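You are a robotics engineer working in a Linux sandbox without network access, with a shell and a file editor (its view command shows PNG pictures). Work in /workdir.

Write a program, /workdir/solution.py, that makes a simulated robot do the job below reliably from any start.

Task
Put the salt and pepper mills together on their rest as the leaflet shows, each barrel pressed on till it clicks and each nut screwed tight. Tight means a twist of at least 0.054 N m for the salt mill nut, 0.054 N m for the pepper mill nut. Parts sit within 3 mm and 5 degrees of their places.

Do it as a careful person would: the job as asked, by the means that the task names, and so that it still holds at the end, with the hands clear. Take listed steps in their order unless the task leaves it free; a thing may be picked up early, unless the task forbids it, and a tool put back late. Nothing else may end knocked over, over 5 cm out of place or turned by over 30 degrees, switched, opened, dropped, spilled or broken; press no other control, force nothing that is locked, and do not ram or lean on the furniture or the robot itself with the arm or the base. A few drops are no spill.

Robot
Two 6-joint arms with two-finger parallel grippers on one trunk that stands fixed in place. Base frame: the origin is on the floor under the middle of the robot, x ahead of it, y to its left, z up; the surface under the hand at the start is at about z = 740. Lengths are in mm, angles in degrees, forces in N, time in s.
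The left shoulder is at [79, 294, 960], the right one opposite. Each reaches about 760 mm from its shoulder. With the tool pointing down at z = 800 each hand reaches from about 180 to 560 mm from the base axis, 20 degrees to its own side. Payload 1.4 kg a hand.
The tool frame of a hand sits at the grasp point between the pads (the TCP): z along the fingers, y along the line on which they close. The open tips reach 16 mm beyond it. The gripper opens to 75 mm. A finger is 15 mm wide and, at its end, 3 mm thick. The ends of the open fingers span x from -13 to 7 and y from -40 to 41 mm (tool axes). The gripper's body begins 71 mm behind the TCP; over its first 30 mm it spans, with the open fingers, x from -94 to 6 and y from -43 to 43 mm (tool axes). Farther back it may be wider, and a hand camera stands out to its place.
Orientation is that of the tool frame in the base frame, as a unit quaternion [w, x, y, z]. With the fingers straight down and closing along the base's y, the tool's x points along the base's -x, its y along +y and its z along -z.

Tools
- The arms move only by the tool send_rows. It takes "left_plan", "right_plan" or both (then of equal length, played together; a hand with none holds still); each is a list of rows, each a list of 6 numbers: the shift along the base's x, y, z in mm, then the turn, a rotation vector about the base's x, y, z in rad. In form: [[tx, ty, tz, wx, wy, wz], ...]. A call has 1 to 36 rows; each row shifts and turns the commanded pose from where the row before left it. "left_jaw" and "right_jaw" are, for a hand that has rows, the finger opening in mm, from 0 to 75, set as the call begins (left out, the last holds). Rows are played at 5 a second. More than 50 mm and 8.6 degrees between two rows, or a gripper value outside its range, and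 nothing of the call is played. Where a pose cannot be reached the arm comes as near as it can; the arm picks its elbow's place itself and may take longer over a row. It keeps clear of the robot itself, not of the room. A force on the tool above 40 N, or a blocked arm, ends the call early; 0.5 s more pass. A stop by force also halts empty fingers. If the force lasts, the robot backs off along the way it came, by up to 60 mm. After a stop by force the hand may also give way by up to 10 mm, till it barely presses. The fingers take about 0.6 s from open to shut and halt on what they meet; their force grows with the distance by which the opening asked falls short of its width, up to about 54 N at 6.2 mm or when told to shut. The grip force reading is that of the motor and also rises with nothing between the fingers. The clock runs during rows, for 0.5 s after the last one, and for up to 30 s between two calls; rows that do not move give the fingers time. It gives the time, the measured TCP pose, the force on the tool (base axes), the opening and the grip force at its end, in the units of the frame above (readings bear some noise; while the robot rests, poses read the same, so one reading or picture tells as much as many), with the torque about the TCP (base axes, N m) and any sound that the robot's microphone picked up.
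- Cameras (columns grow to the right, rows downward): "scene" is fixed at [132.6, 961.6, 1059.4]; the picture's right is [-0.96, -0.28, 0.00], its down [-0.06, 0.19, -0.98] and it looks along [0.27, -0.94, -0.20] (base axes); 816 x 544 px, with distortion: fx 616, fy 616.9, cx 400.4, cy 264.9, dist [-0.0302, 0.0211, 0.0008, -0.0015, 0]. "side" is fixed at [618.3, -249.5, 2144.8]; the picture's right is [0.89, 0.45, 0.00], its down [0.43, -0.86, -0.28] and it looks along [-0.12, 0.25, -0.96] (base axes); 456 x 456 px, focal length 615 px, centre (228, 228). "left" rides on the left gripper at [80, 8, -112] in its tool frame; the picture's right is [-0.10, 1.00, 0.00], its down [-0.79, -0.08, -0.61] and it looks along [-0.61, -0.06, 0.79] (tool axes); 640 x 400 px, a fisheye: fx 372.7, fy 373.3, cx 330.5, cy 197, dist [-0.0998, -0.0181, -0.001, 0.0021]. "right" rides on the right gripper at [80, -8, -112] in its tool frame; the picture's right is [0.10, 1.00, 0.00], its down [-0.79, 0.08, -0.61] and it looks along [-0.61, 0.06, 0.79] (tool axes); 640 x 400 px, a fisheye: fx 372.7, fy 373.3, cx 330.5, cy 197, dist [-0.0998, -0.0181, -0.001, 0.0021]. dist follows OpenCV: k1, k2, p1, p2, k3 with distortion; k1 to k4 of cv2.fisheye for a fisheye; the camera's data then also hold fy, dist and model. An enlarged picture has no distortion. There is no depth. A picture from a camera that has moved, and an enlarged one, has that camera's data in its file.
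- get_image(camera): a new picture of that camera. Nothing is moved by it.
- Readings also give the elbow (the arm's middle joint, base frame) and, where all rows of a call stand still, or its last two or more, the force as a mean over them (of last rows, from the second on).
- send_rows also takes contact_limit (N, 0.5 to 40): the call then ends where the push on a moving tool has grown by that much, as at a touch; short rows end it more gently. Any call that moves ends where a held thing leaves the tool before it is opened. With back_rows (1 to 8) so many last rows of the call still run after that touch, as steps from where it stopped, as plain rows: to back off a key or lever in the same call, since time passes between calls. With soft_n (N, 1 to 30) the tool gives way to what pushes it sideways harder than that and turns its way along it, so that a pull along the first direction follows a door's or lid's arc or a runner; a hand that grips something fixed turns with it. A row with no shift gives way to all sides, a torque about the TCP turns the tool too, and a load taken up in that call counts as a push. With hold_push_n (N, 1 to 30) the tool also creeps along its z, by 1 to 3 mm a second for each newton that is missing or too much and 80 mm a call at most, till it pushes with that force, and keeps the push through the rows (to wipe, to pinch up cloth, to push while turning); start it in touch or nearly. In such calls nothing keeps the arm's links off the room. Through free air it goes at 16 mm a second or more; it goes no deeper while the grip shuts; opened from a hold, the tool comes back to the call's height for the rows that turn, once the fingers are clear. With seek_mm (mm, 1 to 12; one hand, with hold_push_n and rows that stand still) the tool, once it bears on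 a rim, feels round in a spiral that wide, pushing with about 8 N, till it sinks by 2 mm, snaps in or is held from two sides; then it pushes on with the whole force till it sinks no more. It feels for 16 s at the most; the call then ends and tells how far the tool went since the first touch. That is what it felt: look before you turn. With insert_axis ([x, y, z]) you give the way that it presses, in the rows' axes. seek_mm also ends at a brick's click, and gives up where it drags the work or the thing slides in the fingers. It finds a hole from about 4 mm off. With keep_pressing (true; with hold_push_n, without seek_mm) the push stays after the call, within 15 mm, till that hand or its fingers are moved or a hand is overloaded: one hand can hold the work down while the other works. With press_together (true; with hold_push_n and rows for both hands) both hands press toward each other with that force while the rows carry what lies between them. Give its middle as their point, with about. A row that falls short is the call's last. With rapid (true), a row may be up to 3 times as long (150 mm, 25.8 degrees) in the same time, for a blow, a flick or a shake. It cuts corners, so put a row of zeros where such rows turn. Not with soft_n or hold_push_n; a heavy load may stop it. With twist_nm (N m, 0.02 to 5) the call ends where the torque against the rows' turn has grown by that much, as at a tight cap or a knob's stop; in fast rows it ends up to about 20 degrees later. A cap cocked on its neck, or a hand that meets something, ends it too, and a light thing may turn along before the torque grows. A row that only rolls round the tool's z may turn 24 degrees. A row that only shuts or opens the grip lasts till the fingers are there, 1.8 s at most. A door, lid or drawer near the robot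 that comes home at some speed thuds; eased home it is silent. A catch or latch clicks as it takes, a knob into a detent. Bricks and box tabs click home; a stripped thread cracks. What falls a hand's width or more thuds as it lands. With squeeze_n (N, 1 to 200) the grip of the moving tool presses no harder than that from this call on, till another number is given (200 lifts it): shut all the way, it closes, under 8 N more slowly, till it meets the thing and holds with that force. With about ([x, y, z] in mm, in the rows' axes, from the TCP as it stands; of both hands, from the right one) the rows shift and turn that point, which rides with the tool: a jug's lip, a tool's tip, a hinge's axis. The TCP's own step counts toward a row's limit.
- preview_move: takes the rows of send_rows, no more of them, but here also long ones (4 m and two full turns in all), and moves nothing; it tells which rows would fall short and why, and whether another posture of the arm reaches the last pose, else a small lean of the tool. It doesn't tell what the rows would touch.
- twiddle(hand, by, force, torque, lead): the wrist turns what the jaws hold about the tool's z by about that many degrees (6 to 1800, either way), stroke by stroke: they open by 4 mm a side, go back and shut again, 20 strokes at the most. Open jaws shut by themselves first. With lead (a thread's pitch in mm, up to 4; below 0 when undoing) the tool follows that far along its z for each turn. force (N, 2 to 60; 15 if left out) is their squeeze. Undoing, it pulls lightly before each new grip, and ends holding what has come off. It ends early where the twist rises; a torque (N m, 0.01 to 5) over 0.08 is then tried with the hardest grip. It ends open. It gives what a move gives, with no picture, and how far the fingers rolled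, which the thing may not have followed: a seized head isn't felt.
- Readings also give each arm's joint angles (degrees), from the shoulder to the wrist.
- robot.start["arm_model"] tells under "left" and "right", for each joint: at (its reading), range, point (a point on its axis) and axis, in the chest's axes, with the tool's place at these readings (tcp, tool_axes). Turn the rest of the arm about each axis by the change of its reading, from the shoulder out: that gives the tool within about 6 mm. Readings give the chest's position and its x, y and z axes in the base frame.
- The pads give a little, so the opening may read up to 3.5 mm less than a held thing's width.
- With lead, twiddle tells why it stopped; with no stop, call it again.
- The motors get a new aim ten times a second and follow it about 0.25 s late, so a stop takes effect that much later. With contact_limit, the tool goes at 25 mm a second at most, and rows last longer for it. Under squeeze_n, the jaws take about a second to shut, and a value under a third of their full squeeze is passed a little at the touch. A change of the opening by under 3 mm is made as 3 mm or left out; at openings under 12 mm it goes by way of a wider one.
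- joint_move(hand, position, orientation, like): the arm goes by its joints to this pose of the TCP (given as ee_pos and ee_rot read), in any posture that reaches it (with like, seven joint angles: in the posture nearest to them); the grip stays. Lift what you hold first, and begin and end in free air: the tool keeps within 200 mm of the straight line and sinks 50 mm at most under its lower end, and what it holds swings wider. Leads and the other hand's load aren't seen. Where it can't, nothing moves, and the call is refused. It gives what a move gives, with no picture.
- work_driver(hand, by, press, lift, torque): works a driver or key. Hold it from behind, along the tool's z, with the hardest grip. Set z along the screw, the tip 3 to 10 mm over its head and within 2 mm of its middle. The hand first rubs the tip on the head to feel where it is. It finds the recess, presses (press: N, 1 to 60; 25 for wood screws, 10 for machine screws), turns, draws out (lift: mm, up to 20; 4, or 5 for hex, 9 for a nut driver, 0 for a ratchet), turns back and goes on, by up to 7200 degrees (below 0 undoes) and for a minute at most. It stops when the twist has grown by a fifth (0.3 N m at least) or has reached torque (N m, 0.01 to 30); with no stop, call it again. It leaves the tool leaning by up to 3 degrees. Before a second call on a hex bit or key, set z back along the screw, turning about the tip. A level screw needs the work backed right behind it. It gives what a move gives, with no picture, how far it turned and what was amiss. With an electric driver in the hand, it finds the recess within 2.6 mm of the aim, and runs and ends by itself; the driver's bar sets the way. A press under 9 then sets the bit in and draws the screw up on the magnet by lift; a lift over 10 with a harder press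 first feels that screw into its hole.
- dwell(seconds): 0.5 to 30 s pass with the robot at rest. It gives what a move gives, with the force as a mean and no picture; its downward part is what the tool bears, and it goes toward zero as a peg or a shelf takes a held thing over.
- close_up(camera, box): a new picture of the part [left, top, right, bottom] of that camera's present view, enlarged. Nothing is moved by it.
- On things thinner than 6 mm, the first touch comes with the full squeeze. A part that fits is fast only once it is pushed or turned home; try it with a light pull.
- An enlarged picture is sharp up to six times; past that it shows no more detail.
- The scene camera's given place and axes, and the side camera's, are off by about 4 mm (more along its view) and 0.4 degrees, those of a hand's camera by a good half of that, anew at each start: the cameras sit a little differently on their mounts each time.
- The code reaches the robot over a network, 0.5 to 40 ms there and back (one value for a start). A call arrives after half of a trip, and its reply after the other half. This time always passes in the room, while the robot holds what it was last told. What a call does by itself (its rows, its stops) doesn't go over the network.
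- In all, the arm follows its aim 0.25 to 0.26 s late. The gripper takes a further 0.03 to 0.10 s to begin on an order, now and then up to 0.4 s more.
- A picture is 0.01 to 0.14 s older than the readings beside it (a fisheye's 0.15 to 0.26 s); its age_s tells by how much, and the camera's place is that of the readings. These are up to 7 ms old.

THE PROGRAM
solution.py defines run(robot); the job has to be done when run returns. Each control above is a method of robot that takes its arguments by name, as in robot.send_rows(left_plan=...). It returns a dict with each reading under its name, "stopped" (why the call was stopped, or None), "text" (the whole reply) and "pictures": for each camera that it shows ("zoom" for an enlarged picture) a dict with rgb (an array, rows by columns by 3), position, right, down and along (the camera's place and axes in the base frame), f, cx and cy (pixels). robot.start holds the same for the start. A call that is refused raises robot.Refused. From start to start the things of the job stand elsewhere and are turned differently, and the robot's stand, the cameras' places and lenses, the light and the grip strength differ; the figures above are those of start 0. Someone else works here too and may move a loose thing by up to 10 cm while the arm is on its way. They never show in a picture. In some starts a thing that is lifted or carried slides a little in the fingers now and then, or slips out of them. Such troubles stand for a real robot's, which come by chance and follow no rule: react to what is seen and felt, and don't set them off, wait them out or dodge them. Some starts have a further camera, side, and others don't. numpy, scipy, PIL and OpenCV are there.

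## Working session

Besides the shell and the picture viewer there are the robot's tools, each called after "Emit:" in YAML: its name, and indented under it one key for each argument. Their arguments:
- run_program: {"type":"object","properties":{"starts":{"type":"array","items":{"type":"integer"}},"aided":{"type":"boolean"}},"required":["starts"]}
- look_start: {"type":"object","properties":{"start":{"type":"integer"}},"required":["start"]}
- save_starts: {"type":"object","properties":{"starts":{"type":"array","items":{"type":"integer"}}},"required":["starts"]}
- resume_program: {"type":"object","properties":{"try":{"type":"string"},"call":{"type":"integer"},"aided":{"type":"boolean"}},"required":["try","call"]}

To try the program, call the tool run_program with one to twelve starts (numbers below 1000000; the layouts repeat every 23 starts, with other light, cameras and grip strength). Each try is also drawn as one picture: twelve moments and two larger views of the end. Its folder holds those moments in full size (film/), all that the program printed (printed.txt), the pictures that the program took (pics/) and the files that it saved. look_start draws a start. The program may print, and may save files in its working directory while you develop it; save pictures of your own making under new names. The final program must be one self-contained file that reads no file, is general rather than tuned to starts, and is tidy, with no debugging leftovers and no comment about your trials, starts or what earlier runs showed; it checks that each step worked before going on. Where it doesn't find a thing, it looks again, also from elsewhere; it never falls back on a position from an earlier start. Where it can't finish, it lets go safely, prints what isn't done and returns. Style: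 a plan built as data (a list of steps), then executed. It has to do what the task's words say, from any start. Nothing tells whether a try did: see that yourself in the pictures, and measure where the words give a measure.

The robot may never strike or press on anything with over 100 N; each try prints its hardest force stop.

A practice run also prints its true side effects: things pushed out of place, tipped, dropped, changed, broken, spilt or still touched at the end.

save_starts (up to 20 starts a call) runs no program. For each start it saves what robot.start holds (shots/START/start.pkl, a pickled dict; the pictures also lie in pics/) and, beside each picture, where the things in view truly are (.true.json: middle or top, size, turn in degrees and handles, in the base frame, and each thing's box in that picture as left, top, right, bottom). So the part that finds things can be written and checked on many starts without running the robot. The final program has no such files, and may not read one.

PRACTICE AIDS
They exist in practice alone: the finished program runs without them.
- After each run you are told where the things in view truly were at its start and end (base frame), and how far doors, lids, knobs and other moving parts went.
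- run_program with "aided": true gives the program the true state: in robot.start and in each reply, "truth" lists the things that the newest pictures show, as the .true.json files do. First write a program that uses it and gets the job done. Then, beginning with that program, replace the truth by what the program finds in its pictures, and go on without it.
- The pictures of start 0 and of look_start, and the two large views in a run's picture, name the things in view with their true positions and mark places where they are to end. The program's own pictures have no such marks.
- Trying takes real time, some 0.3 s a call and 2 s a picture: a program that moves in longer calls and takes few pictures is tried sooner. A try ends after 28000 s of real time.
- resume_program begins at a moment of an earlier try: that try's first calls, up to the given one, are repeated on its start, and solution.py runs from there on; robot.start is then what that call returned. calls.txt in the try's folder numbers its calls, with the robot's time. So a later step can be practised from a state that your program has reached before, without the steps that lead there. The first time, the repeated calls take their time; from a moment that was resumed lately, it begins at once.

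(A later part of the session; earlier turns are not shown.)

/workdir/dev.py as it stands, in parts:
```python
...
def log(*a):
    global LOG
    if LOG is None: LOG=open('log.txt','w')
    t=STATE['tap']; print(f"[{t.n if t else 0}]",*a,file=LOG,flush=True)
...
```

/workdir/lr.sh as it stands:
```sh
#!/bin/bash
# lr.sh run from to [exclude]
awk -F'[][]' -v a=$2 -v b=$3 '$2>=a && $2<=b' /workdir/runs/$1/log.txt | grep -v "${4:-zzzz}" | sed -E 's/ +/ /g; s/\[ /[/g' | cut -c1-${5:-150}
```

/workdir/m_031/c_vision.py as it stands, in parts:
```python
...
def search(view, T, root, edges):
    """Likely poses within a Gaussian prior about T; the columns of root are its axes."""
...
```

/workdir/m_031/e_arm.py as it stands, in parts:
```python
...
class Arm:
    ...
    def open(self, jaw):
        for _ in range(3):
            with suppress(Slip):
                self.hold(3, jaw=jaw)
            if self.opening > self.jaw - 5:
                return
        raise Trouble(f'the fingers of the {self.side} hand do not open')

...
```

```bash
cd /workdir && ./lr.sh 031_start144 898 912 "key " 330; echo; ./lr.sh 031_start144 1097 1135 "key " 120; echo; ./lr.sh 031_start148 176 215 "key " 120;  echo; ./lr.sh 031_start148 730 760 "key " 120; echo; ./lr.sh 031_start150 160 180 "key " 120
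```

```text
[905] !! send_rows None left hand out of reach, approached as far as the arm can: row 1 (row 1: the arm would meet the other arm; short by 6.0 mm and 1.0 degrees)
[906] TROUBLE a pose was out of the reach of the left arm
[912] STROKE hold right pitch 46 turn pitch 30 angle 110 merit 9

[1097] v387 r see head 0.64 s13 n127 d[-3.9 1.1 -0.6 0.1 -1.9] 
[1097] SEATED salt nut [-1. -0.3 -0.6] tilt 1.8 TRUE 
[1097] ===== 22 fit the pepper mill's nut clock 1702 real 2214 cpu 155
[1097] PLAN nut at [439.9 283.1 749. ] left pitch 30 bearing 350 pick 2.1 total 2.7
[1100] v388 l see nut 0.63 s3 n167 d[-0.8 -0.9 0.7 -0.1 0. ] 
[1102] v389 l see nut 0.67 s1 n160 d[-0.1 0.5 0.3 -0.1 -0.5] 
[1108] grip nut 18.8 off [-0.6 -0.1 -0.1] force [-0.6 0. -0.1] pads on part [0.4 -0.2 12.4]
[1111] v390 l see nut 0.70 s2 n125 d[1.4 -0.3 -0.5 -0.3 -0.6] 
[1111] place 0.6956699158656761 True [473. -24.8 901.8]
[1112] WATCH cost 2.3 dist 300 from vertical 77 own 55 apart 83
[1115] v391 l see nut 0.65 s2 n127 d[1.1 -0.1 -0.7 -0.1 -0.1] 
[1115] v392 r see nut 0.60 s3 n28 d[1.2 1.7 3.4 0.3 -0.7] 
[1115] v393 l see head 0.69 s2 n110 d[-0.8 0.4 0.7 0. 0.1] 
[1115] v394 r see head 0.15 s2 n79 d[-0.7 -1.4 0. -0. 0.4] 
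[1115] line_up miss [-3. -2.5 10.1] turn [-0.6 0.1 -0.1]
[1118] v395 l see nut 0.64 s1 n131 d[1.1 -0.1 -0.7 -0. 0. ] 
[1118] v396 r see nut 0.58 s5 n97 d[-0.5 -1.5 -4.1 1.7 0.1] MOVED
[1118] v397 l see nut 0.08 s0 n131 d[0. 0. 0.3 -0.1 -0.6] 
[1118] v397 l see head 0.63 s4 n129 d[1. -0.1 -1. -0.1 0. ] 
[1118] v398 r see head 0.40 s17 n88 d[-1.1 -3. -2.7 -0.3 0.5] MOVED
[1118] v399 l see head 0.36 s10 n126 d[-1.1 1.9 -0.1 -0. 0.3] 
[1118] line_up miss [-1.1 -1.1 -8.4] turn [1.3 0.3 -0.1]
[1119] lower 16.6 p0 miss [0.2 1.7 -5.6] F [2.6 -3.7 0.2]
[1120] lower 16.6 p0 miss [0. 1.7 -4.7] F [-0.3 -0.6 -0.2]
[1121] lower 16.6 p0 miss [0.2 -0.5 -4.3] F [1.8 -1. 0.8]
[1122] lower 10.9 p0 miss [0.3 -0.2 -2.9] F [3.1 -3.1 0.9]
[1123] lower 6.4 p0 miss [-0.1 0.4 -4.1] F [2.2 -0.8 1.3]
[1124] lower 0.9 p0 miss [0.4 0.4 0.4] F [-0.2 0.4 1.8]
[1125] lower -1.6 p0 miss [0.1 0.6 2.8] F [-0.3 0.4 1. ]
[1126] lower -4.1 p0 miss [0.2 0.6 5.7] F [1.4 -1.5 4.1]
[1127] lower -1.9 p1 miss [0. 0.4 3.7] F [3.6 -2.9 3.9]
[1128] lower -1.7 p2 miss [-0.2 0.3 3. ] F [1.9 -1.8 2.6]
[1129] lower -2.3 p3 miss [-0.4 0.2 2.5] F [-1.2 1.1 1.9]
[1129] met 0.26102026945011403
[1129] TROUBLE the nut has missed the shaft
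[1134] v400 l see nut 0.65 s3 n128 d[1.7 -0.1 3.5 -0.9 -1.3] MOVED
[1134] place 1.0136140399198499 True [473. -24.8 901.8]

[177] v74 l see shaft 0.03 s1 n213 d[0.7 0.9 1. 0.1 -0.8] 
[179] v75 l see shaft 0.25 s13 n170 d[6.3 5.9 -1.4 1.6 14.9] MOVED
[181] TROUBLE the shaft is not where it should be
[185] v76 l see shaft 0.13 s0 n360 d[0.4 0.3 0.5 0.2 -0.1] 
[186] v77 inspect shaft 0.55 at [691.3 3.3] -> []
[188] v78 l see shaft 0.11 s2 n366 d[-0.6 1.4 -0. -1. -0. ] 
[190] v79 l see head 0.56 s2 n133 d[0.3 -0.7 -1. 0.2 -0.1] 
[190] v79 l see shaft 0.08 s0 n370 d[-0.3 -0.2 -0.1 -0.2 -0.2] 
[190] v79 l see collar 0.58 s4 n244 d[-0.6 0.8 0.8 -0.7 -0.3] 
[194] v80 l see ring 0.64 s5 n169 d[-0.7 -0.8 -1.6 -0.2 -0.7] 
[194] v80 l see collar 0.71 s4 n244 d[-0.3 -0.5 0.6 -0.1 0.1] 
[194] v80 l see nut 0.71 s3 n166 d[-0.1 0.1 0.5 -1.1 -0.7] 
[196] v81 l see barrel 0.97 s2 n209 d[-0.2 0.3 0.1 -0.2 0.2] 
[196] v81 l see head 0.49 s6 n130 d[1.2 -1.1 -0.7 -0. -0. ] 
[196] v81 l see shaft 0.09 s0 n269 d[-0.3 0.1 -0.1 0.1 -0.2] 
[196] v81 l see collar 0.56 s7 n238 d[-0.6 1. 1.1 -0.3 -0.5] 
[196] v81 l see nut 0.64 s4 n143 d[0.7 -0.6 -0.2 -1.2 -0.8] 
[200] v82 l see barrel 0.66 s6 n289 d[-0.2 -1. -0.6 -0.3 -0.2] 
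[200] v82 l see head 0.95 s15 n127 d[-0.2 0.8 3. -0. 0. ] 
[200] v82 l see ring 0.68 s5 n185 d[-1. 0.4 2. -0.4 -0.6] 
[200] v82 l see ring 0.67 s4 n183 d[1.6 -1. -1.1 -0.3 -0.9] 
[200] v82 l see collar 0.59 s1 n238 d[-0.9 0.2 1. -0. -0.2] 
[200] v82 l see collar 0.47 s10 n242 d[-3.8 0. 1.1 -0.6 -0.6] 
[200] v82 l see nut 0.58 s4 n166 d[-0.8 0.7 1.5 -1. -1.1] 
[203] v83 r see barrel 0.70 s0 n143 d[-0.4 0.3 -0.4 -0. 0. ] 
[203] v83 r see ring 0.76 s4 n172 d[-0. 0. 0.6 0.2 0.2] 
[205] v84 r see barrel 0.83 s3 n307 d[-1.4 0.3 0.6 0.3 -0.1] 
[209] v85 r see barrel 0.73 s3 n335 d[1. -1.4 1.1 0.1 -0.2] 
[209] v85 r see head 0.97 s2 n128 d[-0.2 -0.2 0.7 -0.2 0. ] 
[211] v86 r see barrel 0.83 s8 n238 d[0.8 -0.7 -0.8 -0.3 -0.2] 
[211] v86 r see foot 0.70 s6 n526 d[-0.6 0.6 0.7 0.3 0.1] 
[211] v86 r see ring 0.68 s8 n172 d[0.3 0.8 0. -0. 0.2] 
[211] v86 r see nut 0.75 s3 n109 d[1.6 1.4 -1.2 0. -0.3] 
[211] v86 r see sleeve 0.80 s0 n229 d[-0.4 -0. 0.4 -0.2 0.2] 
[212] v87 inspect shaft 0.46 at [708.1 -223.1] -> []
[214] v88 r see barrel 0.70 s1 n220 d[0.3 1.1 0.3 -0. -0.1] 
[214] v88 r see rest 0.87 s30 n445 d[-0.5 -0.1 1.7 0.1 0.3] 
[214] v88 r see foot 0.66 s10 n444 d[0. 0.7 0. 0.1 0.1] 
[214] v88 r see foot 0.47 s4 n510 d[-0.3 -0.4 0.8 -0.6 -0.1] 
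[214] v88 r see ring 0.76 s1 n168 d[0.5 0.8 -0.4 -0.1 -0.1] 
[214] v88 r see ring 0.65 s1 n165 d[0.3 0.2 -0.1 -0.3 0.3] 
[214] v88 r see nut 0.69 s2 n170 d[1.2 1.1 -0.8 0.1 -0.3] 
[214] v88 r see nut 0.58 s3 n154 d[1.4 -0.3 -1.1 -0.4 -0.1] 

[730] press 22 [0.1 0.6 -9.6] [0. 0.4 0. ] [0.6 1.8 18.2 -180. -110. 20. ] lag 39.0 [0. 0.]
[734] v247 r see rest 0.88 s2 n142 d[-0.2 0.5 0.1 0.2 0.2] 
[734] v247 r see barrel 0.78 s5 n289 d[0.5 -0.7 0.3 -0.1 0.1] 
[734] SEATED pepper barrel [0.1 0.4 0.5] tilt 0.2 TRUE 
[734] ===== 15 fit the salt mill's collar clock 1322 real 1516 cpu 313
[734] PLAN collar at [729.8 -381.2 749.6] right pitch 45 bearing 350 pick 0.9 total 1.8
[737] v248 r see collar 0.05 s0 n223 d[-0.1 -0.2 0.1 -0.3 0. ] 
[738] v249 r see collar 0.15 s13 n227 d[73.6 31.5 0.1 0. 1. ] MOVED
[738] TROUBLE the collar is not where it should be
[742] v250 inspect collar 0.68 at [651.5 -441.9] -> [('collar', 0.77, 9.3), ('collar', 0.76, 9.2), ('collar', 0.43, 3.5)
[742] v250 r see collar 0.76 s1 n267 d[0.1 -0.1 1. -0.2 -0.1] 
[742] PLAN collar at [651.6 -442.2 749.5] right pitch 36 bearing 20 pick 0.7 total 1.1
[744] v251 r see collar 0.77 s1 n237 d[-0.3 0.3 0.9 0.1 -0. ] 
[746] v252 r see collar 0.71 s4 n242 d[-0.7 -0.8 -0.2 0.1 0.1] 
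[753] grip collar 22.4 off [-1.4 0.9 0.4] force [0.9 -0.7 1.1] pads on part [1. 1.3 20.5]
[756] v253 r see collar 0.70 s1 n212 d[0.6 0.3 0.4 -0. -0. ] 
[756] place 0.3442666307302864 True [291. -184. 853.5]
[757] WATCH cost 1.3 dist 300 from vertical 69 own 59 apart 105
[760] v254 r see rest 0.91 s3 n100 d[-0.7 -1.5 -0.1 -0.3 0.1] 
[760] v254 r see collar 0.65 s0 n211 d[-0. 0. 0. -0. -0.] 
[760] v255 l see collar 0.54 s1 n168 d[0.7 1.2 -0.4 -0.2 0.1] 
[760] v256 r see shaft 0.67 s4 n180 d[0.2 0.1 0. -0. -0.2] 
[760] v257 l see shaft 0.63 s7 n141 d[-1.4 -1.3 -0.8 -0.3 0.2] 
[760] line_up miss [0.7 1.1 5.1] turn [0.1 -0. 0.1]

[160] lower -3.7 p2 miss [0.2 0.9 2.8] F [-1.5 1.1 3.8]
[161] lower -4.4 p3 miss [0.2 0.9 3.6] F [0.3 -0.7 5.5]
[161] met -0.8200480498130673
[166] v71 r see rest 0.78 s4 n145 d[0.6 -0.4 0.2 -0.1 -0.1] 
[166] v72 l see rest 0.70 s3 n153 d[-0.3 -0. -0.7 0.2 -0.2] 
[166] v73 r see foot 0.66 s1 n191 d[0.7 0.3 -0. 0.2 0. ] 
[166] v74 l see foot 0.59 s3 n444 d[0.1 0.6 0.3 -0.2 0. ] 
[166] SEATED pepper foot [0.7 0.3 0. ] tilt 0.0 TRUE 
[166] ===== 5 fit the salt mill's shaft clock 251 real 361 cpu 52
[166] PLAN shaft at [627.1 -73.2 829. ] right pitch 36 bearing 270 pick 0.6 total 0.8
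[169] v75 r see shaft 0.60 s3 n385 d[-0.2 -0.6 -0.6 -0.1 0.3] 
[171] v76 r see shaft 0.57 s15 n383 d[1.2 0.6 -2.5 -1.1 5.3] MOVED
[171] TROUBLE a pose is beyond the reach of the right arm
[172] PLAN shaft at [635.2 -71.4 826.5] right pitch 51 bearing 280 pick 3.7 total 4.5
[174] v77 r see shaft 0.53 s9 n345 d[0.9 0.6 -0.4 -0.3 -1.3] 
[176] v78 r see shaft 0.73 s19 n380 d[-0.2 -0.1 0.1 -0.1 -0.7] 
[180] grip shaft 5.3 off [2.1 -0. 1.2] force [-0.5 -0.3 0.9] pads on part [-0.1 0.4 69.6]
```

```bash
cd /workdir && ./lr.sh 031_start148 160 330 "key \|lower\| see \(head\|ring\|nut\|collar\|barrel\|foot\|sleeve\|rest\)" 140; grep THING runs/031_start148/log.txt | cut -c1-130
```

```text
[167] met -0.8536891705601874
[172] SEATED pepper foot [0.1 0.3 0. ] tilt 0.2 TRUE 
[172] ===== 5 fit the salt mill's shaft clock 270 real 371 cpu 55
[172] PLAN shaft at [767.9 226.1 828.1] left pitch 78 bearing 310 pick 21.0 total 24.0
[177] v74 l see shaft 0.03 s1 n213 d[0.7 0.9 1. 0.1 -0.8] 
[179] v75 l see shaft 0.25 s13 n170 d[6.3 5.9 -1.4 1.6 14.9] MOVED
[181] TROUBLE the shaft is not where it should be
[185] v76 l see shaft 0.13 s0 n360 d[0.4 0.3 0.5 0.2 -0.1] 
[186] v77 inspect shaft 0.55 at [691.3 3.3] -> []
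[188] v78 l see shaft 0.11 s2 n366 d[-0.6 1.4 -0. -1. -0. ] 
[190] v79 l see shaft 0.08 s0 n370 d[-0.3 -0.2 -0.1 -0.2 -0.2] 
[196] v81 l see shaft 0.09 s0 n269 d[-0.3 0.1 -0.1 0.1 -0.2] 
[212] v87 inspect shaft 0.46 at [708.1 -223.1] -> []
[216] v89 r see holder 0.88 s3 n172 d[-0. 0.3 -1. -0.1 0. ] 
[217] v90 inspect shaft 0.64 at [560.5 -405.3] -> [('shaft', 0.64, 7.2), ('shaft', 0.63, 6.8)]
[217] v90 r see shaft 0.65 s1 n344 d[0.4 -0. -0. -0. -0.3] 
[219] v91 r see shaft 0.65 s14 n422 d[-0.6 2.9 -1.2 0.1 0.3] 
[219] PLAN shaft at [560.2 -404.8 832.9] right pitch 24 bearing 270 pick 0.0 total 0.2
[221] v92 r see shaft 0.70 s6 n319 d[1.2 -0.6 -0.7 -0.1 -0.1] 
[223] v93 r see shaft 0.77 s1 n421 d[0.1 1. -0.6 0.8 2. ] MOVED
[227] grip shaft 5.4 off [1. 0.2 3.1] force [-0.5 0.2 0.5] pads on part [0.4 0. 68.7]
[230] v94 r see shaft 0.77 s10 n150 d[1.3 -0.8 -1.1 -0.3 0.1] 
[230] place 0.13885989719125053 True [290.3 -183.9 756.2]
[231] WATCH cost 0.8 dist 350 from vertical 61 own 37 apart 94
[234] v97 r see shaft 0.71 s2 n147 d[0.3 0.3 -0.6 -0.3 0.1] 
[234] v98 l see shaft 0.69 s2 n174 d[0.8 -0.2 -2.9 2.1 -1.4] MOVED
[234] v99 r see shaft 0.66 s9 n121 d[-0.1 0.4 1.5 -0.4 0.5] 
[234] line_up miss [2.3 0.5 4.9] turn [1.5 -0.3 0.1]
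[254] met 0.31916768912662974
[259] v103 l see shaft 0.77 s15 n314 d[-0.4 -2.8 0.1 -0.2 0.1] 
[259] v104 r see shaft 0.70 s11 n289 d[0.2 1.5 -0.3 0.2 0.2] 
[259] SEATED salt shaft [-0.1 0.6 1.2] tilt 0.2 TRUE 
[259] ===== 6 fit the pepper mill's shaft clock 512 real 654 cpu 164
[259] PLAN shaft at [704.3 219.3 828. ] left pitch 48 bearing 350 pick 2.8 total 3.5
[263] v105 l see shaft 0.31 s8 n246 d[-0.9 -1.1 -1.8 2.2 1.1] 
[265] v106 l see shaft 0.15 s2 n394 d[-0.1 0.3 -0. -0.4 -0. ] 
[266] v107 l see shaft 0.15 s2 n383 d[-0.1 0.3 -0.1 -0.4 -0. ] 
[267] v108 l see holder 0.39 s5 n120 d[6. -1.2 0.3 0. -0. ] MOVED
[267] TROUBLE the shaft is not where it should be
[271] v110 inspect shaft 0.60 at [691.3 -30.8] -> []
[297] v119 inspect shaft 0.71 at [687.8 5.6] -> [('shaft', 0.63, 6.7)]
[299] v120 r see shaft 0.70 s5 n398 d[0.4 0.6 -0. 0.5 -0.3] 
[301] v121 r see holder 0.91 s2 n171 d[0.3 0.1 -0.6 -0.1 -0. ] 
[302] v122 inspect shaft 0.74 at [590.2 -349.4] -> [('shaft', 0.69, 6.6), ('shaft', 0.69, 6.6)]
[302] v122 r see shaft 0.68 s8 n242 d[-0.3 -0.1 -1.5 -0.1 0.2] 
[304] v123 r see shaft 0.62 s6 n432 d[1.2 1.4 -0.6 0. 0.1] 
[304] PLAN shaft at [589.6 -349.1 832.7] right pitch 24 bearing 0 pick 0.0 total 0.1
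[306] v124 r see shaft 0.77 s5 n429 d[0.9 0.1 -1.6 -0.3 1.5] MOVED
[308] v125 r see shaft 0.69 s9 n423 d[0.3 -0.2 -0.1 0.2 0.2] 
[312] grip shaft 5.4 off [1.4 0.9 1.3] force [-1. -0.1 -0.1] pads on part [-0.7 0.9 70.2]
[316] v126 r see shaft 0.77 s9 n152 d[0.8 0. -1.3 -0.2 0.3] 
[316] place 0.07020836920342782 True [379.5 -139.4 756.1]
[317] WATCH cost 0.5 dist 300 from vertical 69 own 37 apart 87
[320] v129 r see shaft 0.68 s4 n121 d[0.3 0.3 -0.8 -0.6 0.5] 
[320] v130 l see shaft 0.59 s17 n180 d[1.1 0.5 -0.4 1.3 -1.7] 
[320] line_up miss [1.3 -1.4 7.3] turn [0.6 -0.3 0.5]
[91] THING barrel [383.5 216.5 766.3] key 48 sup [0.87, 0.81] tone 0.75 [[0.78, 3.44], [0.7, 1.91]]
[91] THING barrel [ 524.  -141.9  766. ] key -54 sup [0.83, 0.74, 0.78] tone -1.54 [[-1.37, 3.27], [-1.83, 1.35], [-1.64, 1.71]]
[91] THING collar [606.6  78.7 749.6] key -0 sup [0.71, 0.59, 0.61, 0.63, 0.72] tone -0.22 [[-0.2, 2.21], [-0.29, 0.59], [-0.39, 0
[91] THING collar [ 730.7 -380.8  749.5] key 0 sup [0.74, 0.65, 0.62] tone -0.12 [[-0.17, 2.32], [-0.06, 0.72], [-0.02, 0.7]]
[91] THING foot [433.2 -15.  754.1] key 84 sup [0.62, 0.59] tone -3.51 [[-3.75, 0.77], [-2.87, 0.28]]
[91] THING foot [ 467.6 -455.2  754. ] key 115 sup [0.66, 0.63] tone -0.17 [[-0.3, 0.69], [0.09, 0.33]]
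[91] THING head [338.7 -12.7 758.1] key 5 sup [0.92, 0.97, 0.98] tone -0.05 [[-0.46, 0.99], [0.72, 0.34], [0.83, 0.17]]
[91] THING head [560.9 162.7 758. ] key 63 sup [0.64, 0.61, 0.59, 0.72, 0.5] tone -3.21 [[-3.25, 2.2], [-3.17, 0.6], [-2.89, 0.56]
[91] THING holder [736.3 222.2 749. ] key 7 sup [0.63, 0.41, 0.37, 0.14] tone 0.00 []
[91] THING holder [ 578.8 -376.7  748.9] key 63 sup [0.86, 0.8, 0.88] tone 0.00 []
[91] THING nut [532.  -32.9 748.9] key -0 sup [0.62, 0.6, 0.64, 0.67] tone -3.80 [[-4.04, 1.34], [-3.72, 0.61], [-3.46, 0.51], [-3
[91] THING nut [ 382.8 -338.6  749. ] key 0 sup [0.51, 0.57] tone -0.13 [[-0.08, 0.19], [-0.16, 0.27]]
[91] THING rest [ 338.8 -170.1  749.9] key 27 sup [0.89, 0.87, 0.88, 0.77, 0.92, 0.9, 0.9, 0.92] tone 0.00 []
[91] THING ring [518.3  48.1 751.1] key 119 sup [0.8, 0.67, 0.77, 0.81] tone 0.60 [[0.56, 1.76], [0.45, 0.45], [0.52, 0.39], [0.86
[91] THING ring [617.2 -92.1 751. ] key 92 sup [0.7, 0.7, 0.74] tone -1.10 [[-1.03, 1.79], [-1.2, 0.59], [-1.17, 0.72]]
[91] THING shaft [704.4 218.5 828. ] key 7 sup [0.06, 0.08] tone 0.00 []
[91] THING shaft [767.9 226.  828.1] key 7 sup [0.08] tone 0.00 []
[91] THING sleeve [ 490.9 -301.6  751. ] key 0 sup [0.93, 0.71, 0.7] tone -2.17 [[-2.06, 0.68], [-2.08, 0.41], [-2.37, 0.54]]
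[91] THING sleeve [ 602.2 -518.7  751. ] key -0 sup [0.9] tone -3.62 [[-3.62, 1.73]]
```

```bash
cd /workdir && cat > /tmp/t.py <<'E'
import re,glob,numpy as np
from collections import defaultdict
for f in sorted(glob.glob('runs/03[01]_start*/log.txt')):
    T=defaultdict(list)
    for l in open(f):
        m=re.search(r'THING (\w+) \[([^\]]*)\] key \S+ sup (\[[^\]]*\]) tone (\S+) (.*)',l)
        if m: T[m.group(1)].append((np.median(eval(m.group(3))+[0.2]),float(m.group(4)),len(eval(m.group(5))),eval(m.group(3))))
    s=''
    for k in ['foot','shaft','ring','barrel','head','nut']:
        t=sorted(T[k],reverse=True)[:2]
        if len(t)==2: s+=f" {k[:3]} {abs(t[0][1]-t[1][1]):.1f}/{min(t[0][2],t[1][2])}/{t[1][0]:.2f}"
    extra=[(k,[round(float(x[0]),2) for x in v]) for k,v in T.items() if len(v)>(1 if k in('holder','rest') else 2)]
    print(f[5:17],s,'hol %.2f'%max([x[0] for x in T['holder']]+[0]),extra)
E
python3 - < /tmp/t.py; grep -h "THING shaft" runs/03[01]*/log.txt | sed -E 's/.*sup //' | cut -c1-120
```

```text
030_start115  foo 3.1/3/0.45 sha 1.1/3/0.54 rin 2.0/2/0.71 bar 2.1/1/0.69 hea 2.5/2/0.58 nut 2.0/1/0.39 hol 0.93 [('barrel', [0.69, 0.3, 0.74])]
030_start117  foo 3.0/4/0.42 sha 0.8/12/0.53 rin 2.1/7/0.66 bar 2.0/7/0.54 hea 1.5/6/0.42 nut 3.0/6/0.53 hol 0.84 [('foot', [0.42, 0.53, 0.22]), ('head', [0.9, 0.42, 0.19, 0.15, 0.32, 0.35, 0.38, 0.27])]
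030_start118  foo 3.2/4/0.47 sha 1.0/2/0.41 rin 1.8/2/0.75 bar 2.2/2/0.74 hea 3.5/2/0.70 nut 3.6/3/0.56 hol 0.79 []
030_start119  foo 3.9/2/0.51 sha 0.7/2/0.42 rin 1.3/1/0.46 bar 2.8/3/0.55 hea 3.5/2/0.61 nut 3.5/2/0.52 hol 0.90 []
030_start120  foo 3.3/2/0.47 sha 0.9/2/0.49 rin 1.8/2/0.72 bar 2.8/3/0.67 hea 3.8/3/0.58 nut 3.2/1/0.40 hol 0.93 [('holder', [0.93, 0.59, 0.47])]
030_start122  foo 3.2/1/0.52 sha 0.8/4/0.65 rin 2.0/1/0.54 bar 2.5/2/0.74 hea 3.1/2/0.59 nut 3.7/2/0.55 hol 0.94 [('holder', [0.94, 0.42])]
030_start123  foo 1.6/1/0.44 sha 1.0/3/0.66 rin 2.1/1/0.43 bar 1.9/2/0.73 hea 2.9/2/0.59 nut 2.9/1/0.42 hol 0.91 []
030_start124  foo 3.0/1/0.42 sha 1.0/3/0.60 rin 2.5/1/0.48 bar 0.1/1/0.48 hea 3.1/2/0.45 nut 3.7/2/0.38 hol 0.93 [('holder', [0.93, 0.45, 0.54, 0.42])]
030_start128  foo 1.9/2/0.41 sha 1.0/2/0.48 rin 1.6/4/0.61 bar 3.8/7/0.70 hea 3.2/8/0.54 nut 2.9/5/0.52 hol 0.85 []
030_start133  foo 2.8/2/0.52 sha 0.9/3/0.53 rin 1.7/3/0.72 bar 3.2/2/0.74 hea 3.4/3/0.53 nut 3.8/4/0.55 hol 0.92 [('head', [0.93, 0.53, 0.31, 0.33])]
030_start134  foo 2.8/1/0.47 sha 1.0/3/0.54 rin 1.6/1/0.48 bar 2.7/1/0.55 hea 2.1/2/0.75 nut 2.8/2/0.55 hol 0.91 [('barrel', [0.66, 0.33, 0.55])]
030_start137  foo 3.4/2/0.48 sha 1.0/2/0.41 rin 1.6/3/0.68 bar 2.8/4/0.80 hea 3.0/2/0.61 nut 3.5/2/0.52 hol 0.87 []
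031_start139  foo 3.3/2/0.51 sha 0.7/2/0.43 rin 2.0/2/0.79 bar 1.6/3/0.76 hea 2.8/2/0.61 nut 3.3/4/0.52 hol 0.95 []
031_start144  foo 3.1/2/0.46 sha 0.9/3/0.54 rin 2.0/2/0.68 bar 1.8/1/0.57 hea 3.8/2/0.56 nut 3.4/2/0.52 hol 0.88 [('holder', [0.88, 0.47])]
031_start148  foo 3.3/2/0.59 sha 0.0/0/0.08 rin 1.7/3/0.70 bar 2.3/2/0.76 hea 3.2/3/0.60 nut 3.7/2/0.51 hol 0.83 [('holder', [0.37, 0.83])]
031_start149  foo 3.6/2/0.51 sha 1.0/3/0.57 rin 1.7/4/0.72 bar 1.4/3/0.72 hea 3.4/2/0.62 nut 2.4/2/0.55 hol 0.93 []
031_start150  foo 3.0/2/0.49 sha 1.1/3/0.50 rin 2.1/3/0.72 bar 3.1/3/0.59 hea 2.7/2/0.65 nut 2.9/2/0.46 hol 0.93 []
031_start152  foo 2.7/2/0.46 sha 0.8/3/0.54 rin 1.3/2/0.65 bar 1.2/2/0.57 hea 3.4/2/0.57 nut 2.8/3/0.55 hol 0.81 []
031_start153  foo 3.0/3/0.53 sha 0.9/3/0.65 rin 0.7/1/0.48 bar 3.7/3/0.77 hea 2.9/1/0.55 nut 3.0/2/0.60 hol 0.93 [('holder', [0.93, 0.53])]
031_start154  foo 1.6/1/0.45 sha 0.9/1/0.39 rin 1.6/1/0.52 bar 1.9/1/0.56 hea 3.4/4/0.67 nut 2.8/2/0.55 hol 0.94 []
031_start155  foo 2.6/2/0.61 sha 1.2/3/0.52 rin 2.2/5/0.66 bar 3.3/2/0.83 hea 3.3/2/0.60 nut 3.6/2/0.60 hol 0.83 []
031_start158  foo 2.7/1/0.45 sha 0.8/2/0.42 rin 1.1/2/0.71 bar 2.3/2/0.67 hea 3.4/3/0.58 nut 3.1/2/0.56 hol 0.92 [('holder', [0.92, 0.61, 0.58, 0.51])]
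[0.4, 0.68, 0.67] tone -0.12 [[-0.12, 2.66], [-0.12, 1.09], [-0.12, 1.33]]
[0.64, 0.54, 0.6] tone -1.24 [[-1.23, 2.61], [-1.24, 1.05], [-1.28, 1.29]]
[0.21, 0.53, 0.67, 0.73, 0.52, 0.5, 0.58, 0.62, 0.45, 0.53, 0.51, 0.49, 0.58] tone -0.12 [[-0.11, 0.97], [-0.13, 1.02], 
[0.47, 0.74, 0.73, 0.73, 0.59, 0.6, 0.57, 0.57, 0.74, 0.72, 0.53, 0.64, 0.59, 0.69] tone -0.90 [[-0.95, 3.03], [-0.97, 0
[0.38, 0.44, 0.49] tone -0.15 [[-0.15, 1.09], [-0.16, 1.34]]
[0.25, 0.72, 0.61, 0.59] tone -1.12 [[-1.14, 0.97], [-1.15, 1.0], [-1.09, 1.24]]
[0.42, 0.76] tone -0.06 [[-0.07, 1.98], [-0.06, 0.92]]
[0.67, 0.71] tone -0.80 [[-0.79, 2.25], [-0.84, 0.99]]
[0.35, 0.64, 0.64] tone -0.05 [[-0.05, 1.11], [-0.04, 1.35]]
[0.63, 0.54, 0.62, 0.69] tone -0.97 [[-0.97, 2.71], [-1.02, 1.14], [-0.88, 1.4], [-1.02, 1.22]]
[0.41, 0.69, 0.65, 0.66] tone -0.11 [[-0.19, 2.81], [-0.06, 1.02], [-0.03, 1.09], [-0.06, 1.28]]
[0.74, 0.82, 0.73, 0.83] tone -0.92 [[-0.9, 2.69], [-0.88, 1.03], [-0.94, 1.11], [-0.94, 1.33]]
[0.62, 0.69, 0.71] tone -0.12 [[-0.11, 2.93], [-0.11, 1.12], [-0.13, 1.31]]
[0.48, 0.75, 0.76, 0.88] tone -1.08 [[-1.03, 2.76], [-1.08, 1.13], [-1.11, 1.33], [-1.12, 1.22]]
[0.5, 0.7, 0.6, 0.71] tone -0.03 [[-0.04, 3.02], [-0.01, 0.97], [-0.06, 1.02], [-0.02, 1.01]]
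[0.65, 0.57, 0.63] tone -1.06 [[-1.05, 3.02], [-0.94, 1.09], [-1.19, 1.15]]
[0.36, 0.73, 0.61] tone -0.11 [[-0.02, 0.93], [-0.29, 0.45]]
[0.33, 0.59, 0.51, 0.82] tone -1.06 [[-1.04, 1.14], [-0.98, 0.85], [-1.13, 1.23]]
[0.35, 0.57, 0.53, 0.62] tone 0.00 [[0.01, 0.96], [-0.0, 1.03], [0.01, 1.28]]
[0.51, 0.78, 0.61, 0.61] tone -0.94 [[-0.97, 2.21], [-1.04, 1.33], [-0.89, 1.13], [-0.8, 1.1]]
[0.6, 0.67, 0.64] tone -0.10 [[-0.08, 2.55], [-0.07, 0.81], [-0.25, 0.43]]
[0.42, 0.66, 0.7] tone -1.06 [[-1.09, 2.72], [-1.06, 0.89], [-0.98, 0.89]]
[0.41, 0.5] tone -0.10 [[-0.14, 3.19], [0.02, 1.34]]
[0.41, 0.69, 0.7] tone -1.05 [[-1.03, 2.79], [-1.06, 1.11], [-1.08, 1.31]]
[0.41, 0.71, 0.69] tone -0.15 [[-0.2, 3.0], [-0.09, 1.08], [-0.07, 1.24]]
[0.43, 0.65] tone -0.85 [[-0.82, 2.91], [-0.93, 1.09]]
[0.56, 0.68, 0.7] tone -0.09 [[-0.09, 2.62], [-0.08, 1.09], [-0.1, 1.3]]
[0.49, 0.6, 0.62] tone -1.01 [[-0.97, 3.22], [-1.07, 1.12], [-1.07, 1.3]]
[0.06, 0.08] tone 0.00 []
[0.08] tone 0.00 []
[0.65, 0.57, 0.57] tone -0.10 [[-0.1, 2.73], [-0.1, 1.13], [-0.09, 1.38]]
[0.57, 0.64, 0.71] tone -1.12 [[-1.1, 2.52], [-1.12, 1.01], [-1.18, 1.24]]
[0.35, 0.73, 0.65, 0.7] tone -0.00 [[-0.02, 1.02], [0.01, 1.09], [0.01, 1.3]]
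[0.41, 0.72, 0.55, 0.5] tone -1.06 [[-1.02, 2.63], [-1.06, 1.37], [-1.13, 1.03], [-1.07, 1.35]]
[0.53, 0.65, 0.69] tone -0.08 [[-0.1, 2.51], [-0.05, 1.0], [-0.06, 1.21]]
[0.41, 0.56, 0.54, 0.66] tone -0.88 [[-0.83, 2.69], [-0.78, 1.09], [-0.9, 1.29], [-1.06, 1.21]]
[0.48, 0.78, 0.75, 0.66] tone -0.08 [[-0.07, 2.7], [-0.03, 1.12], [-0.02, 1.34], [-0.21, 1.24]]
[0.61, 0.84, 0.68] tone -1.01 [[-0.98, 3.1], [-0.95, 1.39], [-1.11, 1.39]]
[0.39, 0.77] tone -0.08 [[-0.08, 0.95]]
[0.62, 0.62] tone -0.98 [[-0.98, 2.3], [-0.98, 1.01]]
[0.41, 0.63, 0.62] tone -0.01 [[-0.01, 2.82], [-0.01, 1.15], [-0.01, 1.35]]
[0.62, 0.72, 0.72] tone -1.21 [[-1.23, 2.9], [-1.23, 1.09], [-1.13, 1.29]]
[0.49, 0.71, 0.34, 0.73] tone -0.08 [[-0.1, 2.74], [-0.05, 1.42], [-0.05, 1.37]]
[0.38, 0.69, 0.46] tone -0.85 [[-0.89, 1.37], [-0.8, 1.22]]
```

```bash
cd /workdir && grep -h "THING barrel" runs/03[01]*/log.txt | sed -E 's/THING barrel//; s/key \S+ //' | cut -c1-190; grep -h "THING ring" runs/03[01]*/log.txt | sed -E 's/.* tone//' | cut -c1-130 | paste - - ; grep -n "barrel" runs/030_start124/log.txt | head -12 | cut -c1-150
```

```text
[82]  [511.1 284.8 766.5] sup [0.82, 0.68, 0.69] tone 0.64 [[0.57, 2.7], [0.65, 1.05], [0.87, 0.72]]
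[82]  [720.2 458.2 766.3] sup [0.41] tone 0.00 []
[82]  [ 452.9 -214.3  766.2] sup [0.74, 0.75] tone -1.43 [[-1.43, 3.72]]
[159]  [ 651.7 -283.2  765.5] sup [0.67, 0.65, 0.6, 0.59, 0.54, 0.42, 0.4, 0.42, 0.42, 0.59, 0.55, 0.6, 0.43, 0.42, 0.44, 0.6] tone -1.59 [[-2.08, 1.39], [-2.36, 0.5], [-0.95, 1.11], [-0.96,
[159]  [535.2 277.8 766.3] sup [0.81, 0.68, 0.65, 0.72, 0.76, 0.72, 0.71] tone 0.44 [[0.2, 2.75], [0.04, 0.77], [0.9, 0.65], [0.77, 0.55], [0.61, 1.4], [0.83, 0.65], [0.44, 0.9]]
[78]  [565.6 111.5 766.3] sup [0.77, 0.78, 0.81] tone 0.65 [[0.75, 1.57], [0.58, 0.85], [0.56, 1.24]]
[78]  [ 457.5 -320.9  766.3] sup [0.81, 0.74] tone -1.54 [[-1.58, 3.8], [-1.45, 1.34]]
[80]  [625.6  35.8 766.2] sup [0.86, 0.83, 0.87, 0.86] tone 0.89 [[1.18, 2.44], [0.63, 0.65], [0.7, 0.99], [0.58, 1.09]]
[80]  [ 595.7 -213.4  765.7] sup [0.7, 0.71, 0.55, 0.54] tone -1.90 [[-2.11, 3.92], [-1.2, 1.94], [-2.63, 0.73]]
[86]  [ 732.4 -155.3  766.2] sup [0.75, 0.66, 0.7, 0.67] tone -2.31 [[-2.57, 2.16], [-1.85, 0.82], [-2.21, 0.89], [-2.05, 0.25]]
[86]  [547.8 301.3 766.3] sup [0.92, 0.76, 0.75] tone 0.45 [[0.45, 3.61], [0.53, 0.94], [0.35, 0.71]]
[86]  [424.6 169.8 766.4] sup [0.94, 0.95] tone 0.50 [[0.46, 3.92], [0.58, 1.91]]
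[86]  [ 626.7 -366.4  766.2] sup [0.84, 0.76, 0.72] tone -1.99 [[-1.81, 3.6], [-2.46, 1.52], [-1.95, 1.3]]
[80]  [ 512.9 -178.2  766.2] sup [0.72, 0.74, 0.78] tone -1.40 [[-1.34, 1.71], [-1.46, 1.67]]
[80]  [598.6 348.3 766.4] sup [0.82, 0.82, 0.75] tone 0.50 [[0.42, 2.1], [0.58, 1.02], [0.59, 0.71]]
[91]  [ 431.9 -274.1  766.2] sup [0.77] tone -0.02 [[-0.02, 3.49]]
[91]  [522.2 370.5 766.3] sup [0.83, 0.75, 0.73] tone 0.09 [[0.15, 3.41], [0.05, 1.39], [-0.07, 1.05]]
[103]  [570.5 175.3 765.8] sup [0.93, 0.95, 0.95, 0.87, 0.79, 0.79, 0.78, 0.86, 0.92] tone 0.64 [[0.59, 3.97], [0.7, 1.78], [0.66, 2.11], [0.62, 0.81], [0.64, 0.8], [0.6, 0.86], [0.62, 1.22]
[103]  [ 618.2 -121.9  765.7] sup [0.7, 0.69, 0.72, 0.73, 0.7, 0.66, 0.74] tone -3.12 [[-3.31, 2.26], [-3.4, 0.91], [-3.33, 0.98], [-3.26, 1.0], [-2.07, 0.45], [-3.31, 0.69], [-2.46, 1.08]]
[85]  [570.9 318.  766.2] sup [0.88, 0.87, 0.76] tone 0.78 [[0.8, 2.6], [0.71, 0.85]]
[85]  [ 601.3 -272.7  765.8] sup [0.78, 0.68, 0.78, 0.75, 0.74] tone -2.42 [[-1.17, 2.84], [-3.04, 1.85], [-3.24, 1.6], [-3.21, 1.4]]
[83]  [ 756.5 -178.   766. ] sup [0.57, 0.66, 0.67, 0.68] tone -2.52 [[-2.85, 3.85], [-0.87, 1.3], [-2.79, 1.4], [-3.06, 0.87]]
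[83]  [709.1 240.2 766.3] sup [0.46] tone 0.00 []
[83]  [346.4 321.8 766.3] sup [0.9] tone 0.22 [[0.22, 3.42]]
[81]  [492.8 -58.9 765.9] sup [0.85, 0.8, 0.84, 0.69] tone -2.65 [[-2.91, 2.53], [-2.94, 1.15], [-2.58, 1.54], [-2.09, 1.51]]
[81]  [615.6 226.9 766.2] sup [0.92, 0.89, 0.95, 0.89] tone 0.11 [[0.3, 2.19], [0.24, 0.9], [0.01, 1.44], [-0.27, 1.11]]
[75]  [665.6 355.  766.3] sup [0.83, 0.76, 0.76] tone -0.40 [[-0.38, 2.69], [-0.45, 1.09], [-0.4, 0.9]]
[75]  [ 612.6 -220.5  765.9] sup [0.84, 0.8, 0.72, 0.77] tone -1.98 [[-1.46, 3.23], [-1.19, 1.46], [-2.93, 1.7], [-2.77, 1.51]]
[84]  [336.4 109.5 766.2] sup [0.93] tone 0.35 [[0.35, 3.97]]
[84]  [ 630.9 -292.4  766.2] sup [0.68, 0.61, 0.59] tone -1.43 [[-1.32, 1.83], [-1.45, 0.82], [-1.71, 0.6]]
[91]  [383.5 216.5 766.3] sup [0.87, 0.81] tone 0.75 [[0.78, 3.44], [0.7, 1.91]]
[91]  [ 524.  -141.9  766. ] sup [0.83, 0.74, 0.78] tone -1.54 [[-1.37, 3.27], [-1.83, 1.35], [-1.64, 1.71]]
[85]  [ 623.7 -310.2  766.1] sup [0.8, 0.75, 0.69] tone -1.17 [[-1.19, 2.79], [-1.22, 1.07], [-1.06, 0.89]]
[85]  [563.9 299.5 766.3] sup [0.86, 0.91, 0.88] tone 0.22 [[0.14, 3.81], [0.26, 1.77], [0.39, 1.28]]
[79]  [573.  251.7 766.1] sup [0.9, 0.8, 0.77] tone 0.48 [[0.51, 3.37], [0.43, 1.1], [0.42, 0.94]]
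[79]  [ 638.6 -372.5  766.3] sup [0.68, 0.61, 0.57] tone -2.64 [[-2.6, 1.99], [-2.78, 0.89], [-2.55, 0.68]]
[79]  [ 455.1 -274.1  766.2] sup [0.75, 0.57] tone -0.77 [[-0.75, 3.12], [-0.82, 0.75]]
[79]  [603.8 310.5 766.2] sup [0.93, 0.89, 0.86] tone 0.39 [[0.45, 3.54], [0.32, 1.48], [0.31, 1.29]]
[89]  [509.5 -47.2 766. ] sup [0.89, 0.9, 0.89, 0.66] tone -3.02 [[-3.37, 2.36], [-2.7, 0.89], [-2.66, 1.42]]
[89]  [499.6 300.3 766.3] sup [0.9, 0.76, 0.77] tone 0.64 [[0.64, 3.3], [0.63, 1.43], [0.65, 1.2]]
[85]  [ 629.3 -182.9  766.3] sup [0.91, 0.83, 0.66, 0.75] tone 0.13 [[0.08, 3.81], [0.23, 1.65], [0.19, 0.28]]
[85]  [ 451.2 -429.8  766. ] sup [0.8, 0.56] tone -1.72 [[-1.72, 3.72]]
[88]  [ 482.2 -324.6  766.3] sup [0.86, 0.87] tone -2.58 [[-2.42, 3.89], [-3.01, 1.5]]
[88]  [584.9 303.4 766.3] sup [0.84, 0.85, 0.82] tone 0.76 [[0.74, 2.04], [0.79, 1.02], [0.78, 0.71]]
[85]  [497.7 390.8 766.2] sup [0.85, 0.67] tone 0.73 [[0.8, 2.65], [0.53, 0.78]]
[85]  [ 628.5 -113.   766.1] sup [0.86, 0.85, 0.86] tone -1.57 [[-1.63, 2.07], [-1.51, 0.84], [-1.5, 0.91]]
 0.82 [[0.81, 1.27], [0.87, 0.3]]	 -1.21 [[-1.41, 2.5], [-1.35, 0.73], [-0.69, 0.69], [-1.02, 0.55], [-1.0, 0.73]]
 -1.50 [[-0.48, 0.12], [-0.7, 0.22], [-1.4, 0.75], [-1.9, 0.72], [-1.28, 0.38], [-1.75, 0.49], [-1.47, 0.75], [-1.61, 0.74]]	 0.62 [[0.44, 0.4], [0.44, 0.34], [0.72, 0.37], [0.45, 0.71], [0.91, 0.46], [0.86, 0.59], [0.36, 0.26]]
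 0.53 [[0.81, 0.38], [0.23, 0.35]]	 -1.31 [[-1.61, 1.0], [-1.87, 0.14], [-0.86, 0.46], [-0.92, 0.48]]
 0.66 [[0.68, 1.84], [0.64, 0.61], [0.64, 0.73]]	 -0.61 [[-0.61, 0.16]]
 -1.23 [[-1.23, 0.37], [-1.03, 0.01]]	 0.61 [[0.62, 0.72], [0.6, 0.46]]
 0.83 [[0.83, 0.01]]	 -1.16 [[-1.57, 0.32], [-0.77, 0.33]]
 -1.40 [[-1.4, 0.23]]	 0.67 [[0.76, 0.11], [0.68, 0.35], [0.64, 0.51]]
 -1.47 [[-0.3, 0.22], [-1.99, 0.33], [-1.79, 0.27]]	 0.98 [[0.98, 0.42]]
 0.81 [[0.94, 1.34], [0.88, 0.55], [0.81, 0.56], [0.51, 0.75], [0.39, 0.76], [1.04, 0.72], [1.02, 0.51], [0.89, 0.55]]	 -0.84 [[-0.66, 0.75], [-0.72, 0.36], [-1.01, 0.76], [-0.93, 0.69]]
 0.70 [[0.69, 1.78], [0.75, 0.48], [0.81, 0.41], [0.44, 0.66], [0.85, 0.75]]	 -0.98 [[-1.05, 0.7], [-1.37, 0.15], [-0.74, 0.42]]
 -0.78 [[-0.78, 0.28]]	 0.86 [[1.04, 0.74], [1.13, 0.1], [0.6, 0.32], [0.62, 0.29]]
 -0.89 [[-0.72, 0.62], [-1.04, 0.38], [-0.98, 0.52]]	 0.68 [[0.65, 2.16], [0.68, 0.7], [0.78, 0.68]]
 -1.31 [[-1.64, 0.43], [-0.76, 0.26]]	 0.68 [[0.87, 1.2], [0.48, 0.41], [0.5, 0.44], [0.58, 0.56]]
 0.87 [[0.88, 0.92], [0.86, 0.48], [0.87, 0.6]]	 -1.16 [[-1.21, 0.63], [-1.08, 0.44]]
 0.60 [[0.56, 1.76], [0.45, 0.45], [0.52, 0.39], [0.86, 0.58]]	 -1.10 [[-1.03, 1.79], [-1.2, 0.59], [-1.17, 0.72]]
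 -1.06 [[-0.95, 1.53], [-1.41, 0.42], [-1.36, 0.36], [-0.91, 0.55]]	 0.68 [[0.83, 1.96], [0.56, 0.6], [0.54, 0.59], [0.52, 0.71]]
 0.95 [[0.9, 0.47], [0.94, 0.51], [1.0, 0.61]]	 -1.13 [[-1.11, 2.34], [-1.41, 0.72], [-1.23, 0.83], [-0.94, 0.86], [-1.05, 0.81]]
 -0.61 [[-0.24, 0.15], [-0.82, 0.26]]	 0.71 [[0.76, 2.0], [0.28, 0.44], [0.78, 0.54], [0.85, 0.61], [0.65, 0.7]]
 -0.15 [[-0.15, 0.05]]	 0.53 [[0.51, 0.18], [0.55, 0.27]]
 -1.23 [[-1.3, 1.35], [-1.55, 0.36], [-0.7, 0.4]]	 0.39 [[0.39, 0.94]]
 1.04 [[1.25, 2.1], [0.93, 0.65], [0.89, 0.57], [0.9, 0.5], [0.72, 0.61]]	 -1.19 [[-1.08, 2.02], [-1.24, 0.67], [-1.19, 0.81], [-1.26, 0.71], [-1.37, 0.85]]
 0.49 [[0.71, 0.25], [0.29, 0.28]]	 -0.57 [[-0.51, 0.8], [-0.66, 0.48]]
26:[34] v17 inspect barrel 0.51 at [ 534.2 -105.6] -> []
57:[54] v30 inspect barrel 0.74 at [ 473.2 -274.7] -> [('barrel', 0.78, 10.8), ('barrel', 0.77, 10.6)]
58:[54] v30 r see barrel 0.77 s1 n321 d[-0.  -0.  -0.8 -0.1 -0.2] 
81:[69] v40 inspect barrel 0.51 at [623.7 159.2] -> []
101:[84] v50 inspect barrel 0.75 at [490.9 341.9] -> [('barrel', 0.82, 11.8), ('barrel', 0.82, 11.6)]
102:[84] v50 l see barrel 0.83 s4 n318 d[ 0.   0.  -0.3 -0.4  0.3] 
105:[87] v52 l see barrel 0.75 s7 n411 d[0.  1.7 1.6 0.  0.1] 
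112:[91] v55 l see barrel 0.73 s4 n406 d[-2.1  0.4  0.7 -0.2  0.4] 
118:[91] THING barrel [ 431.9 -274.1  766.2] key -3 sup [0.77] tone -0.02 [[-0.02, 3.49]]
119:[91] THING barrel [522.2 370.5 766.3] key -135 sup [0.83, 0.75, 0.73] tone 0.09 [[0.15, 3.41], [0.05, 1.39], [-0.07, 1.05]]
650:[551] ===== 11 fit the salt mill's barrel clock 799 real 1197 cpu 109
651:[551] PLAN barrel at [522.3 370.2 766.4] left pitch 78 bearing 340 pick 1.4 total 4.3
```

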